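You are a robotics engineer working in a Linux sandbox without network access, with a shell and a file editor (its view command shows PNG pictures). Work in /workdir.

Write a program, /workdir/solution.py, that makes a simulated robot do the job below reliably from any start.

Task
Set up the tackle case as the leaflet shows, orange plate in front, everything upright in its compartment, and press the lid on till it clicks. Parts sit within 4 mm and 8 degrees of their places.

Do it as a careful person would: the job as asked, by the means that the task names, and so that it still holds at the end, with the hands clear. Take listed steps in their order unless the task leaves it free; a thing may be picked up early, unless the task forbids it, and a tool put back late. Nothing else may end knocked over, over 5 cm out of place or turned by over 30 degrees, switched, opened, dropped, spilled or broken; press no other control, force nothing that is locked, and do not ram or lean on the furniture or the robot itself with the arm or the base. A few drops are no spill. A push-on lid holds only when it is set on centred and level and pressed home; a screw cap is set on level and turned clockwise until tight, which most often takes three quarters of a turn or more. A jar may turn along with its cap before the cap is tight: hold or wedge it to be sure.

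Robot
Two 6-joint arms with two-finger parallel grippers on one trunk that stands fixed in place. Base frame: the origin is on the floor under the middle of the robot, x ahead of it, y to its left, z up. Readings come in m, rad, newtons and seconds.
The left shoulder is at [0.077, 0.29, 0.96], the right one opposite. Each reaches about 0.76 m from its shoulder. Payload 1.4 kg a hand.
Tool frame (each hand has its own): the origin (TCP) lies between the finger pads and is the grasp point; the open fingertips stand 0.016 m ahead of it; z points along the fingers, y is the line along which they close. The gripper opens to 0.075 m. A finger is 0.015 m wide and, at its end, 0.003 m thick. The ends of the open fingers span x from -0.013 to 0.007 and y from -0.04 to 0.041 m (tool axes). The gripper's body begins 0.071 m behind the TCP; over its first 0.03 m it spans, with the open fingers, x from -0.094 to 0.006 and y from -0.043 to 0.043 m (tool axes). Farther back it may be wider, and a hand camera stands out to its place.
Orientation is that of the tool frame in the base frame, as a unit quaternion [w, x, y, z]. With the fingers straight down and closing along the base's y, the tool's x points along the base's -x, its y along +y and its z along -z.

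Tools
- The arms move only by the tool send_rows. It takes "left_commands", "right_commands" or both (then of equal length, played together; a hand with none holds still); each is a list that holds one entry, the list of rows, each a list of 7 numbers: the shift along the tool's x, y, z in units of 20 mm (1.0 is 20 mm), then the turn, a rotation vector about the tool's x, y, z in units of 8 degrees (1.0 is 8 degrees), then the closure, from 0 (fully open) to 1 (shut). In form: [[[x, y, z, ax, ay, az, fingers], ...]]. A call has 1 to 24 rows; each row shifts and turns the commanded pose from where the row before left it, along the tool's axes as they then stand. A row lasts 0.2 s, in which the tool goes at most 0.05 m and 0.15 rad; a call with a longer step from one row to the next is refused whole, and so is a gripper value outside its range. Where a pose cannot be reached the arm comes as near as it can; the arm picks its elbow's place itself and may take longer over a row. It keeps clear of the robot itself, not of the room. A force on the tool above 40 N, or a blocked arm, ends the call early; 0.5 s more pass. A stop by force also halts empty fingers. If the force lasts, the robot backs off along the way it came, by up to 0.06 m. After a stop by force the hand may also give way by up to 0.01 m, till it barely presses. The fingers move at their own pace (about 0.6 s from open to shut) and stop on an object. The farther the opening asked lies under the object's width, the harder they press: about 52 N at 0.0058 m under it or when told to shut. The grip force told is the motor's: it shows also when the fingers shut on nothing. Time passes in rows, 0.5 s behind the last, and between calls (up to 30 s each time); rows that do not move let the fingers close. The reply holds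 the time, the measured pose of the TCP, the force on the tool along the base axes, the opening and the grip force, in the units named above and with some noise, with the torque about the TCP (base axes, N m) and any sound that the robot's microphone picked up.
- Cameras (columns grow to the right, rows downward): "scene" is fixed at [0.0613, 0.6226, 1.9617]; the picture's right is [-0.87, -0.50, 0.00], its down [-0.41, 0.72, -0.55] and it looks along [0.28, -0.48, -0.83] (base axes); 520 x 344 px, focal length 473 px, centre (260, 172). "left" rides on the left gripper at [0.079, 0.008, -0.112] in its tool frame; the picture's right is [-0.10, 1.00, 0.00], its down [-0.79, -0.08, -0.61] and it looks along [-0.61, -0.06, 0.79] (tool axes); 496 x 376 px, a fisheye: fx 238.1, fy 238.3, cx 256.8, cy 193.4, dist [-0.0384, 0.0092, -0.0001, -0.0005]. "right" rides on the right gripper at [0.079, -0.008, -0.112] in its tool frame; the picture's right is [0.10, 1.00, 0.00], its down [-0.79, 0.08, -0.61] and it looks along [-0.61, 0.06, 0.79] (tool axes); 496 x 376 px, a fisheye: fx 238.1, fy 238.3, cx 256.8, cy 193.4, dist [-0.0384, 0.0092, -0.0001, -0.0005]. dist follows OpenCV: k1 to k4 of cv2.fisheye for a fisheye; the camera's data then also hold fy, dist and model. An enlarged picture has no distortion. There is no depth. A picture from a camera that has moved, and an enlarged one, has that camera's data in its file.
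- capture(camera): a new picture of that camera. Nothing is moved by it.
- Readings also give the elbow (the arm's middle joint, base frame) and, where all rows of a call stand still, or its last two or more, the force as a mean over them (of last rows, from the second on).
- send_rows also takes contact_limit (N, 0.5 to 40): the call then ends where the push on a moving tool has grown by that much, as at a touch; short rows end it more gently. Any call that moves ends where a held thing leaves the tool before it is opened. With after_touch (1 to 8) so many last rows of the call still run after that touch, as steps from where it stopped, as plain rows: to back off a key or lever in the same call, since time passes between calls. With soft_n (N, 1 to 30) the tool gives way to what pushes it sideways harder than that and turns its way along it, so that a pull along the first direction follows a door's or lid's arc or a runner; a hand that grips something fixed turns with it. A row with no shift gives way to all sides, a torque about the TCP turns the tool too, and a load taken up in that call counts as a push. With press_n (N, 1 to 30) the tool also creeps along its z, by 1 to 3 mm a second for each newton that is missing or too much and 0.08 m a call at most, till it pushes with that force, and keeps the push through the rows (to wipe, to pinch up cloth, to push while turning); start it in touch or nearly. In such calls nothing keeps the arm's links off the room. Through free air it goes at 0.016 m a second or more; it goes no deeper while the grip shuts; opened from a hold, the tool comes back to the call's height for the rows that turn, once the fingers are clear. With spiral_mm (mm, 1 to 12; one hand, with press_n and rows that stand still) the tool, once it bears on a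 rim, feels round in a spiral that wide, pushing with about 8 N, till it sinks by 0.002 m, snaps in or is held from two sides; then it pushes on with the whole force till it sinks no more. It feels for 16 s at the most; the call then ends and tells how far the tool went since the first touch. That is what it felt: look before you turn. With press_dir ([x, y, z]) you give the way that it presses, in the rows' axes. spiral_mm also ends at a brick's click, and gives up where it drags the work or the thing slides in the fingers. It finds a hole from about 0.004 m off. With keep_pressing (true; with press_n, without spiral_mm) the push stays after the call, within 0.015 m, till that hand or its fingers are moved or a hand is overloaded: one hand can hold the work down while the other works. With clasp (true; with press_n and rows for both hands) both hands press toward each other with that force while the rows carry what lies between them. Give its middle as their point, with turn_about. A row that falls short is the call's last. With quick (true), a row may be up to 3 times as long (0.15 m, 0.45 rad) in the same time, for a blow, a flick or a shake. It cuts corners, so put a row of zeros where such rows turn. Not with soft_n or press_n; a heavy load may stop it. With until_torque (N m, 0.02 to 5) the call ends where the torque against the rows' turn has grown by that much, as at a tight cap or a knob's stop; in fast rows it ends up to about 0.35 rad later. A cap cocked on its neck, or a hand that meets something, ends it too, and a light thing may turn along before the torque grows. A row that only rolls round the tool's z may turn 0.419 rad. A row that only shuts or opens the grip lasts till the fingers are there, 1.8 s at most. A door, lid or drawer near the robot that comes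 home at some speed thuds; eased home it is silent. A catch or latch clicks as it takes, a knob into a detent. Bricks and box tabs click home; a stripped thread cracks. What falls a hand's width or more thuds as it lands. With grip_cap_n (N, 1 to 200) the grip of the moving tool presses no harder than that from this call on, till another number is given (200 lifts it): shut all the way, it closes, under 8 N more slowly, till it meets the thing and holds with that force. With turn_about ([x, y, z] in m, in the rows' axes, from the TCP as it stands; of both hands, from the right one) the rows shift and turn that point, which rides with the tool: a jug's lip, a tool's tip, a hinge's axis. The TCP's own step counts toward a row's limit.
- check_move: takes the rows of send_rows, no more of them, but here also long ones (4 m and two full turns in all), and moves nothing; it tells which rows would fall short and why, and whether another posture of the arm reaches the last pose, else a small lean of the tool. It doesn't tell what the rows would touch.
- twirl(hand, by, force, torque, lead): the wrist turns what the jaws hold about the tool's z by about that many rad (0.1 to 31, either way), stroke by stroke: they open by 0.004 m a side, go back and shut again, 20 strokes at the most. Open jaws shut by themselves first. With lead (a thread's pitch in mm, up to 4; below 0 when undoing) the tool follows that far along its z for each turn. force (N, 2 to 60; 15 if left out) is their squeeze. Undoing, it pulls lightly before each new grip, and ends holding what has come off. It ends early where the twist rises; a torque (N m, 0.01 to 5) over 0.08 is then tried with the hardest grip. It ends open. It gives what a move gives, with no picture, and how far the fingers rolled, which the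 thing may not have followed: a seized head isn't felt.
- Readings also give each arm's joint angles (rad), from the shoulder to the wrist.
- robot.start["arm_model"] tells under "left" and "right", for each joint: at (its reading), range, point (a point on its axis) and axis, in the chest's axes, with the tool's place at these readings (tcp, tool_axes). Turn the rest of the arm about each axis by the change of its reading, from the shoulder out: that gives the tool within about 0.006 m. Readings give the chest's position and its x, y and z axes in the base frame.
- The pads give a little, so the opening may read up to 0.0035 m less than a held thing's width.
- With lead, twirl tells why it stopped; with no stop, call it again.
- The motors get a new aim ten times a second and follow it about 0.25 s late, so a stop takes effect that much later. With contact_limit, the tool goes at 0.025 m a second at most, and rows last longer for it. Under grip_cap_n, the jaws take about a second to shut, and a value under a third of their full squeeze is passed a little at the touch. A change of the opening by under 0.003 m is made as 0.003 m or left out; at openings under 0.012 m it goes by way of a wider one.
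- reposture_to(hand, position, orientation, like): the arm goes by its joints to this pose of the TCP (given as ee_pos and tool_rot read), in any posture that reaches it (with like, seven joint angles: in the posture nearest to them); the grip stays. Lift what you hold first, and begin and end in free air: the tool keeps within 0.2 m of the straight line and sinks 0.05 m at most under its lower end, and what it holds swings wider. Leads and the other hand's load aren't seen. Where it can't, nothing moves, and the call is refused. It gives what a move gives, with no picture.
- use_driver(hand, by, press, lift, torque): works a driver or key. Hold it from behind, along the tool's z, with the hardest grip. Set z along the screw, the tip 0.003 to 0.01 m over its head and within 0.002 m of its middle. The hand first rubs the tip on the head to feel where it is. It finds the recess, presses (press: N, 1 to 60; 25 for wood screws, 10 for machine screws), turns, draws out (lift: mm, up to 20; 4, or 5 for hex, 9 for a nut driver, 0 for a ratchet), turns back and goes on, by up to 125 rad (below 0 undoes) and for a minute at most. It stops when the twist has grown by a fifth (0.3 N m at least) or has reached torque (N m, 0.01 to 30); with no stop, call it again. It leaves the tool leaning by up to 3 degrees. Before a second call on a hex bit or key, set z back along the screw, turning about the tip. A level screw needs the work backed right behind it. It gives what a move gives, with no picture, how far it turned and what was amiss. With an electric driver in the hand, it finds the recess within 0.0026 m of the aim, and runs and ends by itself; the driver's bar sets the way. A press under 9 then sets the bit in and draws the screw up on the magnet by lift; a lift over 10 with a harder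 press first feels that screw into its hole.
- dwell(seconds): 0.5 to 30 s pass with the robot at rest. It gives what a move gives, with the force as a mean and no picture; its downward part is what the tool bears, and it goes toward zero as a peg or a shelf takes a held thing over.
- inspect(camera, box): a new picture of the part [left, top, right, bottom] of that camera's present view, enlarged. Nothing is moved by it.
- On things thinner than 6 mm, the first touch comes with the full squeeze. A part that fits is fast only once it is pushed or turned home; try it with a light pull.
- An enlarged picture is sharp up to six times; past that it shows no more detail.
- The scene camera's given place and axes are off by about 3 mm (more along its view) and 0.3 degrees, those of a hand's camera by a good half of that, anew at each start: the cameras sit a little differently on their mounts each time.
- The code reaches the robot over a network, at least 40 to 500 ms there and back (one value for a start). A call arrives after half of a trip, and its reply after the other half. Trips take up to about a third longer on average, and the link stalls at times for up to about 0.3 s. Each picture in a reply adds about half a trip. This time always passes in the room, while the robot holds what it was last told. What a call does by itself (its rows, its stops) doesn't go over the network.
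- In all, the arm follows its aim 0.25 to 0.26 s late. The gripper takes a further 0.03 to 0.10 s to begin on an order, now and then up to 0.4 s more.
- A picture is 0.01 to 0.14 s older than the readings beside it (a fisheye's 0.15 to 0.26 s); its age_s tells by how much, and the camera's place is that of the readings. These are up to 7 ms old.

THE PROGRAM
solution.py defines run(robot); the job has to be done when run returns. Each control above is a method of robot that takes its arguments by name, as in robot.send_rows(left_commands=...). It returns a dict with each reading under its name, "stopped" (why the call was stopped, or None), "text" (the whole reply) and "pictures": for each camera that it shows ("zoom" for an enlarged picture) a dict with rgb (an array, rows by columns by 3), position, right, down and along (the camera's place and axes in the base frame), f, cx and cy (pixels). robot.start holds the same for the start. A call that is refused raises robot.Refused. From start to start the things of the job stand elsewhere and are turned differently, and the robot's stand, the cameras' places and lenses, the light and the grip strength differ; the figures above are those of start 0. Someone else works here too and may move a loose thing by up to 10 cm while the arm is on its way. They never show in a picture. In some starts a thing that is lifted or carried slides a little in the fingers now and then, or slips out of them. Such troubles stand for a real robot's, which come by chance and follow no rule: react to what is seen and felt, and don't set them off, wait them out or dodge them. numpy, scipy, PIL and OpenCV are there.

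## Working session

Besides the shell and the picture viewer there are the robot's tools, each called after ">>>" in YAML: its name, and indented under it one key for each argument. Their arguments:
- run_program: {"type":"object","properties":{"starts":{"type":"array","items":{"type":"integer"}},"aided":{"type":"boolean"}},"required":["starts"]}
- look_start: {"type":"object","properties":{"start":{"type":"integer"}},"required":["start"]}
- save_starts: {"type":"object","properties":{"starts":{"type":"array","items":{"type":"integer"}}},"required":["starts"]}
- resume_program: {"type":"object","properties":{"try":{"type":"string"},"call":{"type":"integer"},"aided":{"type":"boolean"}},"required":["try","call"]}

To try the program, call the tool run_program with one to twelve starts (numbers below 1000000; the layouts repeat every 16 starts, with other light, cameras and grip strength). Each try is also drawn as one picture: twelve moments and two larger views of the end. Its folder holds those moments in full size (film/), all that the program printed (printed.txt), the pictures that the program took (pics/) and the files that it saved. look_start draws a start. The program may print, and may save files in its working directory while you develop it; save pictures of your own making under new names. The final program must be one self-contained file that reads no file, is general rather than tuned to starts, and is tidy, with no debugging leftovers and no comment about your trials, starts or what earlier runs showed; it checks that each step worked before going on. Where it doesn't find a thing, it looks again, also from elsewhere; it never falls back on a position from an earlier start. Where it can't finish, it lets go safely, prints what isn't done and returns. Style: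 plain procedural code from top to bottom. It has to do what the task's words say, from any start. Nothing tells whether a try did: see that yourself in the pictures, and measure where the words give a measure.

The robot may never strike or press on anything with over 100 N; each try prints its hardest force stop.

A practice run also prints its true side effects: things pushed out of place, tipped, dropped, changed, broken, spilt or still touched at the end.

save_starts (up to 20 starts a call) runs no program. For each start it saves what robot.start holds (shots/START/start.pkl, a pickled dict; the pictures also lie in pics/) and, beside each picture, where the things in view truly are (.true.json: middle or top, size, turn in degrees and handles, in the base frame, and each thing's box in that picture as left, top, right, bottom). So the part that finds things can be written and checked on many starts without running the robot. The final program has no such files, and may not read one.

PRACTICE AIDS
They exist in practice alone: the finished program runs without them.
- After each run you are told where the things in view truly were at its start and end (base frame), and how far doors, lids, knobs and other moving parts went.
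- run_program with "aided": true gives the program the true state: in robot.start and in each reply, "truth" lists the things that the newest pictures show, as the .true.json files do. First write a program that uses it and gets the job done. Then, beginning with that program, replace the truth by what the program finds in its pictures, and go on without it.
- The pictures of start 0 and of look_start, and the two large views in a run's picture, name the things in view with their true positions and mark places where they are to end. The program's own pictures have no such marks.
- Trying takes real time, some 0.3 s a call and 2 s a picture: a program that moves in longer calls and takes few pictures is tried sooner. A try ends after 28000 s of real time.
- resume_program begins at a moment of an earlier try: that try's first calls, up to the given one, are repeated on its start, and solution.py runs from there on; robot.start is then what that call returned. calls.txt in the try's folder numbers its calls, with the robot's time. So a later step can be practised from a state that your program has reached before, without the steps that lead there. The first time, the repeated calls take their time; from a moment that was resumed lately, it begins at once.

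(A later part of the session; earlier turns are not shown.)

```bash
cd /workdir; cat src/b_cam.py
```

```text
# ---------------------------------------------------------------- shapes

def block(x, y, z):
    return grid(x, y, z).astype(float)


def turned(*profile):
    """Points of a round body, from (radius, height) pairs."""
    return np.array([[r * np.cos(a), r * np.sin(a), z] for r, z in profile for a in np.arange(0, 360, 15) * DEG])


def mirrored(heights, *profile):
    """Points of a prism that is symmetric about x, from (x, half width) pairs."""
    return np.array([[x, side * y, z] for x, y in profile for side in (-1, 1) for z in heights])


def footprint(half, z=0.001):
    """Points spread over a level box."""
    return grid(*[np.linspace(-h, h, int(2 * h / 0.012) + 2) for h in half], [z])


def hand_parts(width):
    """The hand as convex point sets in the tool frame: two lower fingers, two upper ones, body, camera."""
    lower = [(0.006, 0.016, 0.003), (-0.005, 0.016, 0.003), (0.007, -0.024, 0.010), (-0.045, -0.024, 0.010)]
    upper = lower[2:] + [(-0.094, -0.05, 0.022), (-0.094, -0.071, 0.022), (0.007, -0.071, 0.022)]
    parts = [np.array([[x, side * (width / 2 + y), z] for x, z, thick in profile for y in (0, thick)])
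             for profile in (lower, upper) for side in (-1, 1)]
    camera = [(0.101, -0.123), (0.088, -0.106), (0.084, -0.136), (0.0, -0.11), (0.0, -0.15)]
    return parts + [block([-0.094, 0.007], [-0.045, 0.045], [-0.17, -0.068]),
                    np.array([[x, y, z] for x, z in camera for y in (-0.02, 0.02)])]


RIM, WALL, ROW, SLOT_PITCH = 0.042, 0.0029, 0.0601, 0.0685
CASE_HALF = np.array([0.0916, 0.14])


def rim_points():
    """Points along the top of the case's walls, the walls' directions there, and each point's wall."""
    long_walls = grid(ROW * np.arange(-1.5, 2), np.linspace(-0.132, 0.132, 45))
    across = grid(ROW * np.arange(-1, 2), np.linspace(-0.024, 0.024, 11)).sum(1)
    ends = grid([WALL / 2 - CASE_HALF[1], CASE_HALF[1] - WALL / 2], across)[:, ::-1]
    wall = np.repeat(np.arange(6), [45] * 4 + [33] * 2)
    return np.c_[np.vstack([long_walls, ends]), np.full(len(wall), RIM)], np.eye(3)[(wall < 4) * 1], wall


# ---------------------------------------------------------------- pictures

WOOD = np.array([5.13, 4.92, 4.57])


def pixels(lens, points):
    """Pixels of points in the camera's frame."""
    sideways, depth = points[..., :2], points[..., 2:]
    if lens.get("model") != "fisheye":
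        return [lens["cx"], lens["cy"]] + lens["f"] * sideways / np.maximum(depth, 1e-3)
    radius = norm(sideways, axis=-1, keepdims=True) + 1e-12
    angle = np.minimum(np.arctan2(radius, depth), 1.6)
    angle = angle * np.polyval([*lens["dist"][::-1], 1], angle ** 2)
    return [lens["cx"], lens["cy"]] + sideways / radius * angle * [lens["f"], lens["fy"]]


def project(view, points):
    return pixels(view.lens, apply(inv(view.pose), points))


def on_level(view, uv, height):
    """Where the rays through pixels meet a level plane."""
    lens = view.lens
    plane = (uv - [lens["cx"], lens["cy"]]) / [lens["f"], lens.get("fy", lens["f"])]
    if lens.get("model") == "fisheye":
        radius = angle = norm(plane, axis=-1, keepdims=True) + 1e-12
        for _ in range(4):
            angle = radius / np.polyval([*lens["dist"][::-1], 1], angle ** 2)
        plane = plane / radius * np.tan(np.minimum(angle, 1.5))
    rays = np.concatenate([plane, np.ones_like(plane[..., :1])], -1) @ view.pose[:3, :3].T
    return view.pose[:3, 3] + rays * (height - view.pose[2, 3]) / np.minimum(rays[..., 2:], -1e-3)


def sample(image, uv):
    uv = (uv - 0.5).astype(np.float32)
    return cv2.remap(image, uv[..., 0], uv[..., 1], cv2.INTER_LINEAR, borderMode=cv2.BORDER_REPLICATE)


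def cover(view, parts, margin=0):
    """Mask of the picture that convex point sets hide."""
    mask = np.zeros(view.rgb.shape[:2], np.uint8)
    for part in parts:
        edges = np.linspace(part[:, None], part[None], 5).reshape(-1, 3) if len(part) < 20 else part
        corners = np.clip(project(view, edges), -3000, 3000).astype(np.int32)
        cv2.fillConvexPoly(mask, cv2.convexHull(corners), 1)
    return cv2.dilate(mask, np.ones((2 * margin + 1,) * 2, np.uint8))


def snap(w, arm, target=None, radius=0.05):
    """A picture from a hand's camera; with a target point, an enlarged one of that radius around it."""
    if target is None:
        picture = w.robot.capture(camera=arm.hand)["pictures"][arm.hand]
    else:
        seen = apply(inv(eye_pose(w, arm)), target[None])[0]
        half = min(arm.lens["f"] * radius / norm(seen), 150)
        middle = np.clip(pixels(arm.lens, seen), half, np.array(arm.lens["rgb"].shape[1::-1]) - half)
        box = [int(v) for v in (*(middle - half), *(middle + half))]
        picture = w.robot.inspect(camera=arm.hand, box=box)["pictures"]["zoom"]
    note_posture(w, arm, arm.q, camera_pose(picture) @ inv(arm.mount))
    view = SimpleNamespace(arm=arm, lens=picture, rgb=picture["rgb"], pose=eye_pose(w, arm), tints={})
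    view.log = np.log(cv2.GaussianBlur(view.rgb.astype(np.float32), (0, 0), 0.6) + 4) - np.float32(arm.cast)
    in_the_way = []
    for each in w.arms:
        parts = hand_parts(each.width)[:5 if each is arm else 6]
        if each.held and target is None:
            parts += [apply(each.held.pose, shape) for _, shape in each.held.sort.parts if shape is not CLEAR_PLATE]
        parts = [apply(tool_pose(w, each), part) for part in parts]
        in_the_way += [part for part in parts if each is arm or apply(inv(view.pose), part)[:, 2].min() > 0.02]
    view.blind = cover(view, in_the_way, int(picture["f"] / 100))
    if target is None:
        v, u = np.indices(view.blind.shape)
        view.blind[np.hypot(u - picture["cx"], v - picture["cy"]) > 1.01 * picture["f"]] = 1
    view.blind[:2] = view.blind[-2:] = view.blind[:, :2] = view.blind[:, -2:] = 1
    return view


def tint(view, colour):
    """By how much each pixel passes as that colour; below zero it does not."""
    if colour not in view.tints:
        red, green, blue = np.moveaxis(view.log, 2, 0)
        a, b = red - green, blue - green
        margins = {
            "red": lambda: [a - 0.68, b + 0.5],
            "pink": lambda: [2 * (a - 0.32), 0.78 - a, 2 * (b + 0.13), 2 * (0.3 - b), red - 4.4],
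            "purple": lambda: [2 * (a - 0.06), b - 0.2],
            "blue": lambda: [2 * (-0.08 - a), b - 0.2],
            "teal": lambda: [-0.25 - a, b + 0.28, 0.28 - b],
            "green": lambda: [-0.17 - a, -0.27 - b],
            "yellow": lambda: [-0.62 - b, 2 * (0.29 - 0.22 * b - a), a + 0.1],
            "orange": lambda: [2 * (a - 0.5), 2 * (a - 0.29 + 0.22 * b), -0.5 - b],
            "black": lambda: [4.45 - red, 2 * (0.33 - a), 2 * (a + 0.2), 2 * (0.24 - b)],
            "grey": lambda: [2 * (0.37 - np.abs(a - b)), 2 * (0.22 - np.abs(a)), red - 4.0],
            "wood": lambda: [a - 0.12, 0.34 - a, -0.22 - b, b + 0.6, red - 4.5],
        }
        view.tints[colour] = np.min(margins[colour](), 0)
    return view.tints[colour]


def balance(w, arm):
    """Finds a camera's colour cast from the wooden table under it."""
    view = snap(w, arm)
    uv = project(view, grid(np.arange(0.38, 0.75, 0.01), np.arange(-0.55, 0.55, 0.01), [0]))[:, None]
    colours = sample(view.log, uv)[sample(view.blind, uv) == 0]
    arm.cast = np.median(colours[colours[:, 0] - colours[:, 2] > 0.3], 0) - WOOD


def seat_camera(w, arm, views):
    """Finds how the camera sits on the hand, from where the open fingertips show in several pictures."""
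    light = np.exp(np.median([view.log[..., 0] for view in views], 0))
    tips = np.array([[0.0052, side * (arm.width / 2 + 0.0018), 0.015] for side in (-1, 1)])
    found = []
    for u, v in pixels(arm.lens, apply(inv(arm.mount), tips)).astype(int) - 12:
        window = light[v:v + 24, u:u + 24]
        dark, bright = np.percentile(window, 5), np.median(window[:4])
        finger = np.clip(2 * (bright - window) / max(bright - dark, 1) - 0.5, 0, 1)
        labels = ndimage.label(finger > 0.1)[0]
        finger *= labels == labels[-1, finger[-1].argmax()]
        rows = finger.sum(1) + 1e-6
        tip = finger * np.clip((14 - np.cumsum(rows)) / rows + 1, 0, 1)[:, None] + 1e-9
        found.append(np.array(ndimage.center_of_mass(tip))[::-1] + [u + 0.5, v + 0.5])

    def misses(state):
        seen = apply(inv(arm.mount @ nudge(state[:, arm.errors[MOUNT]])), tips)
        return (pixels(arm.lens, seen) - found).reshape(-1, 4)

    if np.abs(misses(w.state[None])).max() < 9:
        correct(w, misses, 0.3 ** 2 * np.eye(4))


# ---------------------------------------------------------------- the case as a calibration target

def rim_profiles(view, grey, T, reach):
    """Looks across each visible rim point for a bright stripe, with the case at T in the camera's frame.

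    Returns the steps across (pixels), the stripe's strength there, how a nudge of the case moves each
    point across, and each point's wall.
    """
    points, along, wall = rim_points()
    uv = pixels(view.lens, apply(T, points))
    rates = np.stack([pixels(view.lens, apply(T, points + 1e-5 * e)) - uv for e in np.eye(3)], 1) / 1e-5
    normal = (rates * along[..., None]).sum(1)[:, ::-1] * [-1, 1]
    normal /= norm(normal, axis=1, keepdims=True) + 1e-9
    rates = (rates * normal[:, None]).sum(2)
    half = np.maximum(np.abs((rates[:, :2] * along[:, 1::-1]).sum(1)) * WALL / 2, 0.7)[:, None]
    steps = np.arange(-reach, reach + 0.01, 0.25 if reach < 4 else 0.5)
    rise, fall = [sample(grey, uv[:, None] + normal[:, None] * (steps + side * (half - 0.7))[..., None])
                  - sample(grey, uv[:, None] + normal[:, None] * (steps + side * (half + 0.7))[..., None])
                  for side in (-1, 1)]
    seen = (sample(view.blind, uv[:, None])[:, 0] == 0) & (apply(T, points)[:, 2] > 0.02)
    return steps, rise[seen], fall[seen], np.c_[rates, np.cross(points, rates)][seen], wall[seen]


def fit_rim(w, view, T, spread):
    """Fits the rim of the case to a picture, from pose T in the camera's frame with that covariance.

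    Returns the pose, its information matrix, and the share of each wall that agrees (nan: not in view).
    """
    grey = cv2.GaussianBlur(np.log(view.rgb[..., 1:].mean(2, dtype=np.float32) + 10), (0, 0), 0.6)
    root, J = np.linalg.cholesky(spread), rim_profiles(view, grey, T, 1)[3]
    if len(J) < 40:
        return T, np.zeros((6, 6)), np.full(6, np.nan)
    reach = int(np.clip(2.5 * np.percentile(norm(J @ root, axis=1), 80), 5, 60))
    steps, rise, fall, J, _ = rim_profiles(view, grey, T, reach)
    stripe = np.clip(rise + fall + np.minimum(rise, fall), 0, 0.3)
    guesses = w.random.normal(size=(3000, 6))
    for stage in range(9):
        blurred = ndimage.gaussian_filter1d(stripe, max(reach / 2 * 0.62 ** stage, 0.8), axis=1)
        blurred[:, [0, -1]] = 0
        index = np.clip(np.rint(2 * (guesses @ (J @ root).T + reach)).astype(int), 0, len(steps) - 1)
        score = blurred[np.arange(len(J)), index].mean(1) * np.exp(-0.01 * (guesses ** 2).sum(1))
        best = guesses[np.argsort(-score)[:40]]
        a, b, c = best[w.random.integers(0, 40, (3, 600))]
        guesses = np.vstack([best, a + 0.6 * (b - c) + w.random.normal(size=a.shape) * 0.1 * 0.6 ** stage])
    prior, start, T = inv(spread), T, T @ nudge(root @ best[0])
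    for reach in (3.5, 2.5, 2, 1.5, 1.5):
        steps, rise, fall, J, wall = rim_profiles(view, grey, T, reach)
        peak = np.clip((rise + fall).argmax(1), 1, len(steps) - 2)
        left, top, right = np.take_along_axis(rise + fall, peak[:, None] + [-1, 0, 1], 1).T
        miss = steps[peak] + np.clip((left - right) / np.minimum(left - 2 * top + right, -1e-9), -2, 2) / 8
        trust = np.clip(top / 0.15, 0, 1) ** 2 * (np.abs(steps[peak]) < reach - 0.3)
        step = np.zeros(6)
        for _ in range(5):
            weight = 4 * trust / (1 + ((miss - J @ step) / 0.4) ** 2)
            information = J.T @ (J * weight[:, None])
            step = np.linalg.solve(information + prior, J.T @ (weight * miss) - prior @ offset(inv(start) @ T))
        T = T @ nudge(step)
    agrees = (np.abs(miss - J @ step) < 0.7) & (trust > 0.2)
    return T, information, np.array([agrees[wall == k].mean() if (wall == k).sum() > 9 else np.nan for k in range(6)])


def case_misses(w, arm, T):
    """How far the case lies from pose T in the camera's frame, as a function of the filter's state."""
    return lambda state: offset(inv(eye_pose(w, arm, state) @ T) @ case_pose(w, state))


def rim_holds(shares):
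    """Whether a fit is borne out by enough walls to pin the case down."""
    seen = ~np.isnan(shares)
    return seen[:4].sum() > 1 and seen[4:].any() and shares[seen].min() > 0.25 and shares[seen].mean() > 0.65


def absorb(w, view, T, information):
    """Corrects the arm's errors and the case's place from the case's pose T in the camera's frame."""
    noise = 1.5 * inv(information + np.eye(6)) + np.diag(np.repeat([0.0001, 0.0003], 3)) ** 2
    miss, H = slopes(case_misses(w, view.arm, T), w.state)
    if miss @ np.linalg.solve(H @ w.spread @ H.T + noise, miss) > 40:
        loosen_case(w, 0.01, 0.05)
    correct(w, case_misses(w, view.arm, T), noise)
    view.pose = eye_pose(w, view.arm)


def track_case(w, view):
    """Looks for the case where it is expected. Tells whether it is there."""
    T = inv(view.pose) @ case_pose(w)
    H = slopes(case_misses(w, view.arm, T), w.state)[1]
    spread = 2 * H @ w.spread @ H.T + np.diag(np.repeat([0.0015, 0.003], 3)) ** 2
    T, information, shares = fit_rim(w, view, T, spread)
    if rim_holds(shares):
        absorb(w, view, T, information)
    return rim_holds(shares)


def spot_case(w, view):
    """Looks for the case anywhere in a picture: a grey oblong with the right rim. Tells whether it is there."""
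    cell = 0.006
    xs, ys = np.arange(0.2, 0.95, cell), np.arange(-0.6, 0.6, cell)
    uv = project(view, grid(xs, ys, [0.03]).reshape(len(xs), len(ys), 3))
    grey = np.where(sample(view.blind, uv) > 0, 0, np.where(sample(tint(view, "grey"), uv) > 0, 1, -1))
    span, yaws, scores = np.arange(-32, 33) * cell, w.state[CASE_STATE][2] + np.arange(-90, 90, 7.5) * DEG, []
    for yaw in yaws:
        beyond = (np.abs(grid(span, span) @ about(2, yaw)[:2, :2]) - CASE_HALF - 0.005).max(1)
        pattern = np.select([beyond < 0, beyond < 0.03], [1.0, -1.0]).reshape(65, 65)
        scores.append(cv2.filter2D(grey.astype(np.float32), -1, pattern, borderType=cv2.BORDER_CONSTANT))
    scores, fits = np.array(scores), []
    for _ in range(3):
        k, i, j = np.unravel_index(scores.argmax(), scores.shape)
        scores[:, max(i - 20, 0):i + 20, max(j - 20, 0):j + 20] = -np.inf
        for along in (0, -0.02, 0.02):
            guess = inv(view.pose) @ flat(xs[i], ys[j], yaws[k]) @ pose([along, 0, 0])
            fits.append(fit_rim(w, view, guess, np.diag([0.01, 0.012, 0.01, 0.04, 0.04, 0.07]) ** 2))
        good = [fit for fit in fits if rim_holds(fit[2]) and np.sum(fit[2] > 0.5) >= 5]
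        if good:
            T, information, _ = max(good, key=lambda fit: np.nansum(fit[2]))
            w.state[CASE_STATE] = *(view.pose @ T)[:2, 3], heading(view.pose @ T)
            loosen_case(w, 0.1, 1)
            absorb(w, view, T, information)
            return True
    return False
```

```bash
cd /workdir; cat src/c_things.py
```

```text
# ---------------------------------------------------------------- things

POT = turned((0.0186, 0), (0.0196, 0.019), (0.0196, 0.0238))
SPOOL = turned((0.0228, 0.0175), (0.0228, 0.019))
BOBBER = turned((0.0132, 0.0135), (0.0132, 0.0227), (0.0066, 0.029))
WEIGHT = turned((0.0075, 0.0005), (0.0116, 0.004), (0.0124, 0.009), (0.0113, 0.016), (0.0065, 0.025))
LURE = mirrored((0.002, 0.0158), (-0.0225, 0.0035), (-0.0034, 0.0094), (0.02, 0.0105), (0.0355, 0.0048), (0.0385, 0.0005))
TAIL = mirrored((0.007, 0.01), (-0.0378, 0.0095), (-0.0228, 0.0038))
DIVIDER = np.vstack([block([-0.027, 0.027], [-0.001, 0.001], [0]), block([-0.0285, 0.0285], [-0.001, 0.001], [0.003, 0.036])])
RACKED_DIVIDER = block([-0.0285, 0.0285], [-0.001, 0.001], [0.012, 0.036])
HANDLE = block([-0.0395, 0.0395], [-0.0063, 0.0063], [0.0125, 0.0345])
LID_HALF, LID_TOP = np.array([0.1432, 0.0949]), 0.012
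CLEAR_PLATE = block(*np.outer(LID_HALF, [-1, 1]), [0, LID_TOP])
RACK_FLOOR, CASE_FLOOR = 0.008, 0.0035


def kind(name, parts, half, height, grip_height, symmetry=0.0, level=0.0):
    """A sort of thing: its coloured convex parts, half its footprint, its height, where it is gripped, the
    turn after which it looks the same (0 if round), and the height at which it stands before it is packed."""
    return SimpleNamespace(name=name, parts=parts, half=np.broadcast_to(half, 2), height=height,
                           grip_height=grip_height, symmetry=symmetry, level=level)


KINDS = {each.name: each for each in (
    kind("gold lure", [("yellow", LURE), ("red", TAIL)], (0.0385, 0.011), 0.016, 0.013, 2 * np.pi),
    kind("teal lure", [("teal", LURE), ("red", TAIL)], (0.0385, 0.011), 0.016, 0.013, 2 * np.pi),
    kind("green pot", [("green", POT)], 0.0195, 0.024, 0.017),
    kind("black pot", [("black", POT)], 0.0195, 0.024, 0.017),
    kind("spool", [("blue", SPOOL)], 0.023, 0.019, 0.014),
    kind("red bobber", [("red", BOBBER)], 0.0135, 0.035, 0.016),
    kind("yellow bobber", [("yellow", BOBBER)], 0.0135, 0.035, 0.016),
    kind("pink weight", [("pink", WEIGHT)], 0.013, 0.03, 0.013),
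    kind("purple weight", [("purple", WEIGHT)], 0.013, 0.03, 0.013),
    kind("divider", [("orange", DIVIDER)], (0.0285, 0.001), 0.036, 0.028, np.pi, RACK_FLOOR),
    kind("lid", [("orange", HANDLE), ("grey", CLEAR_PLATE)], (0.0405, 0.007), 0.035, 0.026, np.pi))}
DIVIDERS, LID = KINDS["divider"], KINDS["lid"]


def place(name, x, y, yaw=0.0, z=CASE_FLOOR):
    """A place in the case, and whether its part is there."""
    return SimpleNamespace(sort=KINDS[name], pose=flat(x, y, yaw, z), filled=False)


def leaflet():
    """The places that the leaflet shows, in its order."""
    outer, inner = 0.1033, 0.0343
    return [place("divider", ROW, 0), place("divider", 0, SLOT_PITCH), place("divider", 0, -SLOT_PITCH),
            place("divider", -ROW, SLOT_PITCH), place("divider", -ROW, 0), place("divider", -ROW, -SLOT_PITCH),
            place("gold lure", ROW, 0.069, -np.pi / 2), place("teal lure", ROW, -0.069, -np.pi / 2),
            place("green pot", 0, outer), place("spool", 0, 0.032),
            place("spool", 0, -0.032), place("black pot", 0, -outer),
            place("red bobber", -ROW, outer), place("yellow bobber", -ROW, inner),
            place("pink weight", -ROW, -inner), place("purple weight", -ROW, -outer),
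            place("lid", 0, 0, np.pi / 2, RIM + 0.002 - LID_TOP)]


def silhouette(view, points):
    """The corners of a convex point set that make its outline in a picture, in order."""
    seen = apply(inv(view.pose), points)
    plane = (seen[:, :2] / np.maximum(seen[:, 2:], 1e-3)).astype(np.float32)
    return points[cv2.convexHull(plane, returnPoints=False)[:, 0]]


def outline(view, points):
    """Points spread along a silhouette, their pixels, and the outward normals there."""
    ring = silhouette(view, points)
    sides = np.roll(ring, -1, 0) - ring
    lengths = norm(project(view, ring + sides) - project(view, ring), axis=1)
    counts = np.ceil(lengths / max(lengths.sum() / 70, 1) + 1e-6).astype(int)
    side = np.repeat(np.arange(len(ring)), counts)
    points = ring[side] + sides[side] * np.concatenate([(np.arange(n) + 0.5) / n for n in counts])[:, None]
    uv = project(view, points)
    normal = (project(view, points + 0.01 * sides[side]) - uv)[:, ::-1] * [1, -1]
    return points, uv, normal / (norm(normal, axis=1, keepdims=True) + 1e-12)


def behind_wall(w, view, points):
    """Which points the walls and dividers of the case hide from the camera."""
    eye, points = apply(inv(case_pose(w)), view.pose[None, :3, 3])[0], apply(inv(case_pose(w)), points)
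    at_rim = points + (eye - points) * np.clip((RIM - points[:, 2:]) / max(eye[2] - points[:, 2].min(), 1e-3), 0, 1)
    cells = [np.where((np.abs(p[:, :2]) < CASE_HALF).all(1), 10 + np.rint(p[:, 0] / ROW), 0) for p in (points, at_rim)]
    return cells[0] != cells[1]


def edge_misses(w, view, parts, T, reach):
    """Looks across the outline of a thing at pose T for the place where its colour ends.

    Returns the misses (pixels), how much each counts, how a nudge of the thing
    moves each point, and the share of the outline that is in view.
    """
    found, steps = [], np.linspace(-reach, reach, 33)
    for colour, shape in parts:
        points, uv, normal = outline(view, apply(T, shape))
        seen = (sample(view.blind, uv[:, None])[:, 0] == 0) & ~behind_wall(w, view, points)
        others = [apply(T, other) for _, other in parts if other is not shape and other is not CLEAR_PLATE]
        if others:
            seen &= sample(cover(view, others, 1), uv[:, None])[:, 0] == 0
        rates = np.stack([((project(view, points + 1e-5 * e) - uv) * normal).sum(1) for e in T[:3, :3].T], 1) / 1e-5
        inner, outer = [np.tanh(4 * sample(tint(view, colour), uv[:, None] + normal[:, None] * (steps + shift)[:, None]))
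                        for shift in np.array([-1, 1]) * max(reach / 12, 1)]
        drop = np.where(sample(view.blind, uv[:, None] + normal[:, None] * steps[:, None]) > 0, 0, inner - outer)
        peak = np.argmax(drop * (1 - 0.5 * (steps / reach) ** 2), 1)
        weight = np.maximum(drop, 0) ** 2 * (np.abs(steps - steps[peak][:, None]) <= max(reach / 12, 1)) + 1e-9
        trust = np.clip(drop[np.arange(len(uv)), peak] / 0.5, 0, 1) ** 2
        found.append(np.c_[weight @ steps / weight.sum(1), trust, rates, np.cross(apply(inv(T), points), rates), seen])
    found = np.vstack(found)
    seen = found[:, -1] > 0
    return found[seen, 0], found[seen, 1], found[seen, 2:8], seen.mean()


def fit_outline(w, view, parts, T, spread):
    """Fits a thing's coloured parts to a picture, from pose T with that spread (shifts and turns, its own axes).

    Returns the pose, the share of the visible outline that agrees, and the share that is in view.
    """
    scale = view.lens["f"] / norm(T[:3, 3] - view.pose[:3, 3])
    first = float(np.clip(2.5 * scale * max(spread[:3]), 4, 60))
    prior, start = np.diag(1 / (np.array(spread) + 1e-5) ** 2), T
    for reach in np.geomspace(first, max(2.0, 0.0012 * scale), 5):
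        miss, trust, J, in_view = edge_misses(w, view, parts, T, reach)
        step = np.zeros(6)
        for _ in range(4):
            weight = trust / (1 + ((miss - J @ step) / (0.3 * reach)) ** 2) / (0.5 * reach) ** 2
            step = np.linalg.solve(J.T @ (J * weight[:, None]) + prior, J.T @ (weight * miss) - prior @ offset(inv(start) @ T))
        T = T @ nudge(step)
    agrees = (np.abs(miss - J @ step) < 0.8 + 0.0003 * scale) & (trust > 0.2)
    return T, agrees.sum() / max(len(agrees), 1), in_view


def blob_shape(moments):
    """Middle and covariance of a patch of pixels."""
    area = moments["m00"] + 1e-9
    spread = np.array([[moments["mu20"], moments["mu11"]], [moments["mu11"], moments["mu02"]]]) / area
    return np.array([moments["m10"], moments["m01"]]) / area, spread + 0.5 * np.eye(2)


def guess_poses(view, sort, shape, middle, spread, level):
    """Poses of a thing whose main part, of that shape, would make such a patch; the likeliest first."""
    point = on_level(view, middle, level + (shape[:, 2].min() + shape[:, 2].max()) / 2)
    guesses = []
    for yaw in np.arange(0, sort.symmetry or 0.01, 7.5 * DEG):
        T = flat(*(point - about(2, yaw) @ shape.mean(0))[:2], yaw, level)
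        model = blob_shape(cv2.moments(project(view, silhouette(view, apply(T, shape))).astype(np.float32)))
        guesses.append((norm(np.log(np.linalg.eigvals(inv(model[1]) @ spread).real)), yaw, T))
    guesses.sort(key=lambda guess: guess[0])
    opposite = [guess for guess in guesses if abs(wrap(guess[1] - guesses[0][1])) > 150 * DEG]
    return [T for unlike, _, T in guesses[:1] + opposite[:1] if unlike < 1.2]


def filled(w, view, parts, T):
    """The least share of a part's visible inside that has the part's colour."""
    shares = []
    for colour, shape in parts:
        ring = outline(view, apply(T, shape))[0]
        inside = np.linspace(ring, ring.mean(0), 6)[1:-1].reshape(-1, 3)
        uv = project(view, inside)[:, None]
        seen = (sample(view.blind, uv)[:, 0] == 0) & ~behind_wall(w, view, inside)
        shares.append(np.mean(sample(tint(view, colour), uv)[seen] > 0) if seen.any() else 0.5)
    return min(shares[0], 0.4 + min(shares))


def in_case(w, T, margin=0.0):
    return bool((np.abs((inv(case_pose(w)) @ T)[:2, 3]) < CASE_HALF + margin).all())


def within(sort, T, point, margin):
    return bool((np.abs(apply(inv(T), point[None])[0, :2]) < sort.half + margin).all())


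def share_of(view, colour, points):
    """The share of the visible points that has a colour; nan if most are hidden."""
    uv = project(view, points)[:, None]
    seen = sample(view.blind, uv) == 0
    return np.mean(sample(tint(view, colour), uv)[seen] > 0) if seen.mean() > 0.5 else np.nan


def near_enough(view, point):
    return norm(point - view.pose[:3, 3]) < 2.6 * view.pose[2, 3] + 0.05


def lid_poses(view, middle):
    """The pose of the lid, if the orange patch at that pixel is its handle: the clear plate greys the wood around."""
    poses = flat(*on_level(view, middle, HANDLE[:, 2].mean())[:2], np.arange(0, 180, 5) * DEG)
    points = footprint(LID_HALF - 0.01, LID_TOP)
    shares = np.nan_to_num([share_of(view, "grey", apply(T, points[np.abs(points[:, 1]) > 0.03])) for T in poses])
    return [poses[ndimage.uniform_filter1d(shares, 5, mode="wrap").argmax()]] if shares.max() > 0.6 else []


def spot(w, view, sort):
    """Sightings of things of a sort that stand on the table or in the case."""
    parts = [("orange", RACKED_DIVIDER)] if sort is DIVIDERS else sort.parts
    colour, shape = parts[0]
    mask = ((tint(view, colour) > 0) & (view.blind == 0)).astype(np.uint8)
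    _, labels, boxes, _ = cv2.connectedComponentsWithStats(mask)
    found = []
    for label in np.flatnonzero(boxes[1:, 4] > 20) + 1:
        hull = cv2.convexHull(np.argwhere(labels == label)[:, ::-1].astype(np.float32) + 0.5)
        middle, spread = blob_shape(cv2.moments(hull))
        point = on_level(view, middle, 0.015)
        if not (0.24 < point[0] < 0.86 and abs(point[1]) < 0.8 and near_enough(view, point)):
            continue
        if colour == "orange" and in_case(w, pose(point), 0.025):
            continue
        guesses = guess_poses(view, sort, shape, middle, spread, CASE_FLOOR if in_case(w, pose(point)) else sort.level)
        if colour == "orange":
            lids = lid_poses(view, middle)
            guesses = lids if sort is LID else [] if lids else guesses
        for T in guesses:
            T, agrees, in_view = fit_outline(w, view, parts, T, standing(sort, 0.005 if sort is LID else 0.003))
            fill = filled(w, view, parts, T)
            if agrees > 0.6 and in_view > 0.45 and fill > 0.55:
                doubt = norm(point - view.pose[:3, 3]) ** 2 / (view.pose[2, 3] * (agrees * in_view) ** 2)
                found.append(SimpleNamespace(sort=sort, pose=T, doubt=doubt, merit=agrees * fill * len(sort.parts)))
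    return found


def standing(sort, shift):
    """The spread of a thing that stands level, within about that much of where it is expected."""
    return [shift, shift, 0.001, 0, 0, 30 * shift * (sort.symmetry > 0)]


def overlap(a, b):
    return within(a.sort, a.pose, b.pose[:3, 3], 0.008) or within(b.sort, b.pose, a.pose[:3, 3], 0.008)


def notice(w, view):
    """Brings the list of loose things up to date with a picture."""
    w.things = [thing for thing in w.things if not (near_enough(view, thing.pose[:3, 3]) and share_of(
        view, "wood", apply(thing.pose, footprint(0.6 * thing.sort.half, thing.sort.height / 3))) > 0.8)]
    settled = [SimpleNamespace(sort=each.sort, pose=case_pose(w) @ each.pose) for each in w.places if each.filled]
    sorts = [sort for sort in KINDS.values() if any(each.sort is sort and not each.filled for each in w.places)]
    for seen in sorted((seen for sort in sorts for seen in spot(w, view, sort)), key=lambda seen: -seen.merit):
        if any(overlap(seen, other) for other in settled):
            continue
        settled.append(seen)
        known = [thing for thing in w.things if overlap(seen, thing)]
        if not known:
            w.things.append(seen)
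        elif seen.doubt < known[0].doubt and (seen.sort is known[0].sort or seen.merit > known[0].merit):
            vars(known[0]).update(vars(seen))
    for thing in w.things:
        if thing.sort is DIVIDERS and not any(within(DIVIDERS, T, thing.pose[:3, 3], 0.018) for T in w.rack):
            w.rack.append(thing.pose)
```

```bash
cd /workdir; cat src/d_plan.py
```

```text
# ---------------------------------------------------------------- room for the hand

TRAVEL_HEIGHT, RELEASE_GAP, WALL_OPENING = 0.062, 0.002, 0.02
RACK_CELL = (0.035, 0.019)


def prism(T, half, top, rounding=0.0):
    """An upright obstacle whose footprint is a box with rounded corners."""
    return [*T[:2, 3], heading(T), *half, rounding, top]


def prisms_of(sort, T):
    body = prism(T, sort.half, T[2, 3] + sort.height, sort.half[1] if not sort.symmetry else 0)
    return [body, prism(T, LID_HALF, T[2, 3] + LID_TOP)] if sort is LID else [body]


def case_prisms(case, places):
    """The walls and ribs of the case at that pose, and what is in those places."""
    rows = ROW * np.arange(-1.5, 2)
    boxes = [(x, 0, WALL / 2, CASE_HALF[1]) for x in rows]
    boxes += [(0, side * (CASE_HALF[1] - WALL / 2), CASE_HALF[0], WALL / 2) for side in (-1, 1)]
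    boxes += [(x, y, 0.0055, 0.004) for x, y in grid(rows, SLOT_PITCH * np.arange(-1, 2))]
    walls = [prism(case @ flat(x, y), half, RIM) for x, y, *half in boxes]
    return walls + [row for each in places for row in prisms_of(each.sort, case @ each.pose)]


def table_prisms(w, skip=None):
    """The rack and the loose things."""
    rack = [prism(T, RACK_CELL, 0.02) for T in w.rack]
    return rack + [row for thing in w.things if thing is not skip for row in prisms_of(thing.sort, thing.pose)]


def obstacles(w, skip=None):
    return case_prisms(case_pose(w), [each for each in w.places if each.filled]) + table_prisms(w, skip)


def clearance(points, prisms):
    """Least distance of each set of points from the obstacles; below zero inside one."""
    least = np.full(points.shape[:-1], 0.06)
    low = points[..., 2] < RIM + 0.02
    near, found = points[low], least[low]
    for x, y, yaw, half_x, half_y, rounding, top in prisms:
        beyond = np.abs((near[:, :2] - [x, y]) @ about(2, yaw)[:2, :2]) - [half_x - rounding, half_y - rounding]
        beside = norm(np.maximum(beyond, 0), axis=1) + np.minimum(np.maximum(*beyond.T), 0) - rounding
        found = np.minimum(found, np.maximum(beside, near[:, 2] - top))
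    least[low] = found
    return least.min(-1)


def hand_points(width):
    """Points along the edges of the fingers, and over the hand's body and camera."""
    parts = hand_parts(width)
    edges = [np.linspace(part[:4], part[4:], 21) for part in parts[:2]]
    edges += [np.linspace(part[[0, 1, 2, 3]], part[[8, 9, 4, 5]], 19) for part in parts[2:4]]
    body = grid(np.linspace(-0.094, 0.007, 6), np.linspace(-0.045, 0.045, 6), [-0.068])
    camera = np.linspace(parts[5][::2], parts[5][1::2], 4)
    return np.vstack([each.reshape(-1, 3) for each in edges + [body, camera]])


def hovering(T, load=np.zeros((1, 3))):
    """Tool poses above T at which the hand and the points of its load pass over everything."""
    lowest = apply(T, np.vstack([*hand_parts(0.05), load]))[..., 2].min(-1)
    return pose(np.maximum(TRAVEL_HEIGHT - lowest, 0)[..., None] * [0, 0, 1]) @ T


def strain(w, arm, T):
    """How hard tool poses are for an arm: 0 at ease, infinite out of reach."""
    q = joints_for(w, arm, T)
    room = np.minimum(q - JOINT_LOW, JOINT_HIGH - q)
    cost = (np.maximum(1 - room / [0.2, 0.2, 0.5, 0.15, 0.25, 0.2], 0) ** 2) @ [3, 3, 6, 3, 3, 3]
    return np.where(room.min(-1) > 0.02, cost + 0.3 * q[..., 4] ** 2, np.inf)


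def crowding(T, width, prisms):
    """How tight it is for the hand at tool poses T with that opening: 0 with room, infinite where it hits."""
    points = apply(T, hand_points(width))
    room = np.minimum(clearance(points, prisms), 4 * points[..., 2].min(-1) - 0.004)
    return np.where(room > 0.0005, 4 * np.maximum(1 - room / 0.007, 0) ** 2, np.inf)


def awkwardness(w, arm, T, width, prisms):
    """The cost of coming straight down to tool poses T."""
    cost = np.maximum(strain(w, arm, T), strain(w, arm, hovering(T)))
    cost[cost < np.inf] += crowding(T[cost < np.inf], width, prisms)
    return cost


# ---------------------------------------------------------------- grasps

PAD = pose([0, 0, -0.008])


def grips(sort):
    """Poses of the tool in a thing's frame, and what each costs."""
    leans = np.r_[-20:41:10, 15, 25, 35, 45:61:3]
    shifts = {"divider": [0], "lid": [0, -0.015, -0.028]}.get(sort.name, [0, -0.006, -0.011])
    rises = [0, 0.004] if sort.height > 0.02 else [0]
    yaw, lean, shift, rise = grid([0, 180] if sort.symmetry else [0], leans, shifts, rises).T
    keep = (lean > 44) | ((shift == 0) & (rise == 0))
    yaw, lean, shift, rise = yaw[keep], lean[keep], shift[keep], rise[keep]
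    forth = 0.004 * (sort.symmetry > np.pi)
    poses = (flat(forth, 0, yaw * DEG) @ flat(shift, 0, 0, sort.grip_height + rise)
             @ pose([0, 0, 0], attitude(0, lean * DEG)) @ PAD)
    return poses, ((lean - 15) / 25) ** 2 - 300 * shift + 200 * rise


def slants(sort):
    """Turns of the tool about a thing that stands, which shutting the fingers undoes, and what each costs."""
    if not sort.symmetry:
        return flat(0, 0, np.arange(0, 360, 15) * DEG), np.zeros(24)
    twists, tips = {"divider": ([0], [0]), "lid": ([0, -8, 8], np.r_[-24:25:8])}.get(
        sort.name, (np.r_[-45:46:15], [0, -10, 10]))
    twist, tip = grid(twists, tips).T
    pivot = pose([0, 0, sort.grip_height - 0.008])
    lift = pose(np.abs(tip)[:, None] * [0, 0, 0.00015])
    return (lift @ flat(0, 0, twist * DEG) @ pivot @ pose([0, 0, 0], about(0, tip * DEG)) @ inv(pivot),
            (twist / 15) ** 2 + np.abs(tip) / 6)


def opening_for(sort, gap_each_side, twist=0.0):
    across = (2 * sort.half[1] + 0.022 * abs(np.sin(twist))) / abs(np.cos(twist)) if sort.symmetry else 2 * sort.half[1]
    return min(across + 2 * gap_each_side, FULL_OPENING)


def taking_costs(w, arm, thing, prisms):
    """Tool poses, openings and costs for taking a thing, by slant and grip."""
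    sort, (turns, turn_cost), (holds, hold_cost) = thing.sort, slants(thing.sort), grips(thing.sort)
    poses = thing.pose @ turns[:, None] @ holds
    spare = 0.004 if in_case(w, thing.pose) and sort is not LID else 0.008
    widths = np.array([opening_for(sort, spare, heading(turn)) for turn in turns])
    costs = np.zeros(poses.shape[:2])
    for width in set(widths):
        costs[widths == width] = awkwardness(w, arm, poses[widths == width], width, prisms)
    return poses, widths, costs + turn_cost[:, None] + hold_cost


def laying_poses(sort, T):
    """Tool poses for laying a thing at T, by turn and grip."""
    turns = np.arange(0, 2 * np.pi, sort.symmetry or 15 * DEG)
    return T @ flat(0, 0, turns)[:, None] @ grips(sort)[0]


def loose(w, sort):
    return [thing for thing in w.things if thing.sort is sort]


def serving(w, sort):
    """The arms that may pack a sort of thing: dividers and lid come from the side on which they were found."""
    if sort in (DIVIDERS, LID) and loose(w, sort):
        return [w.arms[int(np.mean([thing.pose[1, 3] for thing in loose(w, sort)]) < 0)]]
    return w.arms


def transfers(w, thing, goals):
    """For each goal that a thing can be brought to in one grip, the easiest way to do so."""
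    prisms, holds = obstacles(w, thing), grips(thing.sort)[0]
    takings = [(arm, *taking_costs(w, arm, thing, prisms)) for arm in w.arms]
    for goal in goals:
        poses, plans = laying_poses(thing.sort, goal), []
        for arm, takes, widths, taking in takings:
            some, laying = taking.min(0) < np.inf, np.full(poses.shape[:2], np.inf)
            if some.any():
                laying[:, some] = awkwardness(w, arm, poses[:, some], opening_for(thing.sort, RELEASE_GAP), prisms)
            grip = np.argmin(taking.min(0) + laying.min(0))
            slant, turn = taking[:, grip].argmin(), laying[:, grip].argmin()
            plans.append(SimpleNamespace(
                thing=thing, goal=goal, arm=arm, cost=taking[slant, grip] + laying[turn, grip],
                approach=inv(thing.pose) @ takes[slant, grip], width=widths[slant], hold=holds[grip],
                turn=inv(goal) @ poses[turn, grip] @ inv(holds[grip]), laying=laying[turn, grip]))
        if min(plan.cost for plan in plans) < np.inf:
            yield min(plans, key=lambda plan: plan.cost)


def free_spots(w, thing, zone):
    """Poses on the table at which a thing would stand clear of the others and of a zone, the handiest first."""
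    half, yaws = thing.sort.half, np.arange(0, thing.sort.symmetry or 0.01, 60 * DEG)
    spots = flat(*grid(np.arange(w.edge + half[0] + 0.02, 0.58, 0.03), np.arange(-0.5, 0.51, 0.03), yaws).T)
    room = clearance(apply(spots, footprint(half)), table_prisms(w, thing) + swept([case_pose(w)]) + zone)
    way = norm(spots[:, :2, 3] - thing.pose[:2, 3], axis=1) + 2 * np.abs(spots[:, 0, 3] - 0.4) - 4 * room
    return spots[[k for k in np.argsort(way) if room[k] > 0.025]]


# ---------------------------------------------------------------- where the case should stand

def stand_costs(w, stands, places):
    """For poses of the case, the cost of the hardest of those places."""
    worst = np.zeros(len(stands))
    for each in places:
        poses = laying_poses(each.sort, each.pose)
        earlier = w.places[:[other is each for other in w.places].index(True)]
        cost = crowding(poses, opening_for(each.sort, RELEASE_GAP), case_prisms(np.eye(4), earlier)) + grips(each.sort)[1]
        some, alive = cost < cost.min() + 4, worst < np.inf
        poses = raised(stands[alive, None] @ poses[some], 0.04)
        reach = np.min([strain(w, arm, poses) for arm in serving(w, each.sort)], 0)
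        worst[alive] = np.maximum(worst[alive], (reach + cost[some] - cost.min()).min(1))
    return worst


def case_route(start, goal):
    """Poses of the case on its way: a wide turn is made on arrival, a slight one as it goes."""
    turn, share = wrap(heading(goal) - heading(start)), np.linspace(0, 1, 11)
    points = start[:2, 3] + share[:, None] * (goal - start)[:2, 3]
    if abs(turn) < 45 * DEG:
        return flat(*points.T, heading(start) + share * turn)
    return np.concatenate([flat(*points.T, heading(start)),
                           flat(*points[-1], heading(start) + np.linspace(0, turn, 19)[1:])])


def swept(route):
    return [prism(T, CASE_HALF + 0.003, RIM) for T in route]


def in_the_way(things, zone):
    return [thing for thing in things if clearance(apply(thing.pose, footprint(thing.sort.half)), zone) < 0.012]


def best_stand(w, places, slack):
    """Where the case should stand, turned by slack at most, for those places to be within easy reach; or None."""
    case = case_pose(w)
    xs = np.arange(max(w.edge + CASE_HALF[0] - 0.01, 0.43), 0.55, 0.015)
    stands = flat(*grid(xs, np.arange(-0.16, 0.17, 0.02), np.arange(-slack, slack + 0.01, 10 * DEG)).T)
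    stands = np.concatenate([case[None], stands]) if abs(wrap(heading(case))) < slack + 6 * DEG else stands
    costs = stand_costs(w, stands, places) + (wrap(heading(stands)) / slack) ** 2
    costs += 3 * norm(stands[:, :2, 3] - case[:2, 3], axis=1) + 1.5 * np.any(stands != case, axis=(1, 2))
    parts = [thing for thing in w.things if thing.sort not in (DIVIDERS, LID) and not in_case(w, thing.pose)]
    fixed = [prism(T, RACK_CELL, 1) for T in w.rack] + [prism(thing.pose, LID_HALF, 1) for thing in loose(w, LID)]
    best, least = None, np.inf
    for k in np.argsort(costs):
        if costs[k] >= least:
            break
        route = case_route(case, stands[k])
        outline = apply(route, footprint(CASE_HALF))
        room = clearance(outline, fixed)
        if room.min() >= min(room[0], 0.01) and outline[..., 0].max() < w.back:
            cost = costs[k] + 0.4 * len(in_the_way(parts, swept(route))) * np.any(stands[k] != case)
            best, least = (stands[k], cost) if cost < least else (best, least)
    return best


def best_stroke(w, route):
    """The arm and the grip on a wall that slide the case farthest along a route, and the poses that it covers."""
    long_walls = grid(ROW * np.arange(-1.5, 2), SLOT_PITCH * np.arange(-1.5, 2), [-90, 90], np.r_[-10:46:9])
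    end_walls = grid(ROW * np.arange(-1, 2), np.array([-1, 1]) * (CASE_HALF[1] - WALL / 2), [0, 180], np.r_[-10:46:9])
    x, y, yaw, lean = np.vstack([long_walls, end_walls]).T
    holds = flat(x, y, yaw * DEG, RIM - 0.008) @ pose([0, 0, 0], attitude(0, lean * DEG)) @ PAD
    best = SimpleNamespace(cost=np.inf)
    for arm in w.arms:
        strains = np.array([strain(w, arm, raised(T @ holds, 0.02)) for T in route])
        strains[0] = awkwardness(w, arm, route[0] @ holds, WALL_OPENING, obstacles(w))
        strains = np.maximum.accumulate(strains) + 20 * np.hypot(x, y) + ((lean - 10) / 25) ** 2
        costs = strains[1:] + np.linspace(15, 0, len(route))[1:, None]
        steps, grip = np.unravel_index(costs.argmin(), costs.shape)
        if costs.min() < best.cost:
            best = SimpleNamespace(cost=costs.min(), arm=arm, hold=holds[grip], route=route[:steps + 2])
    return best
```

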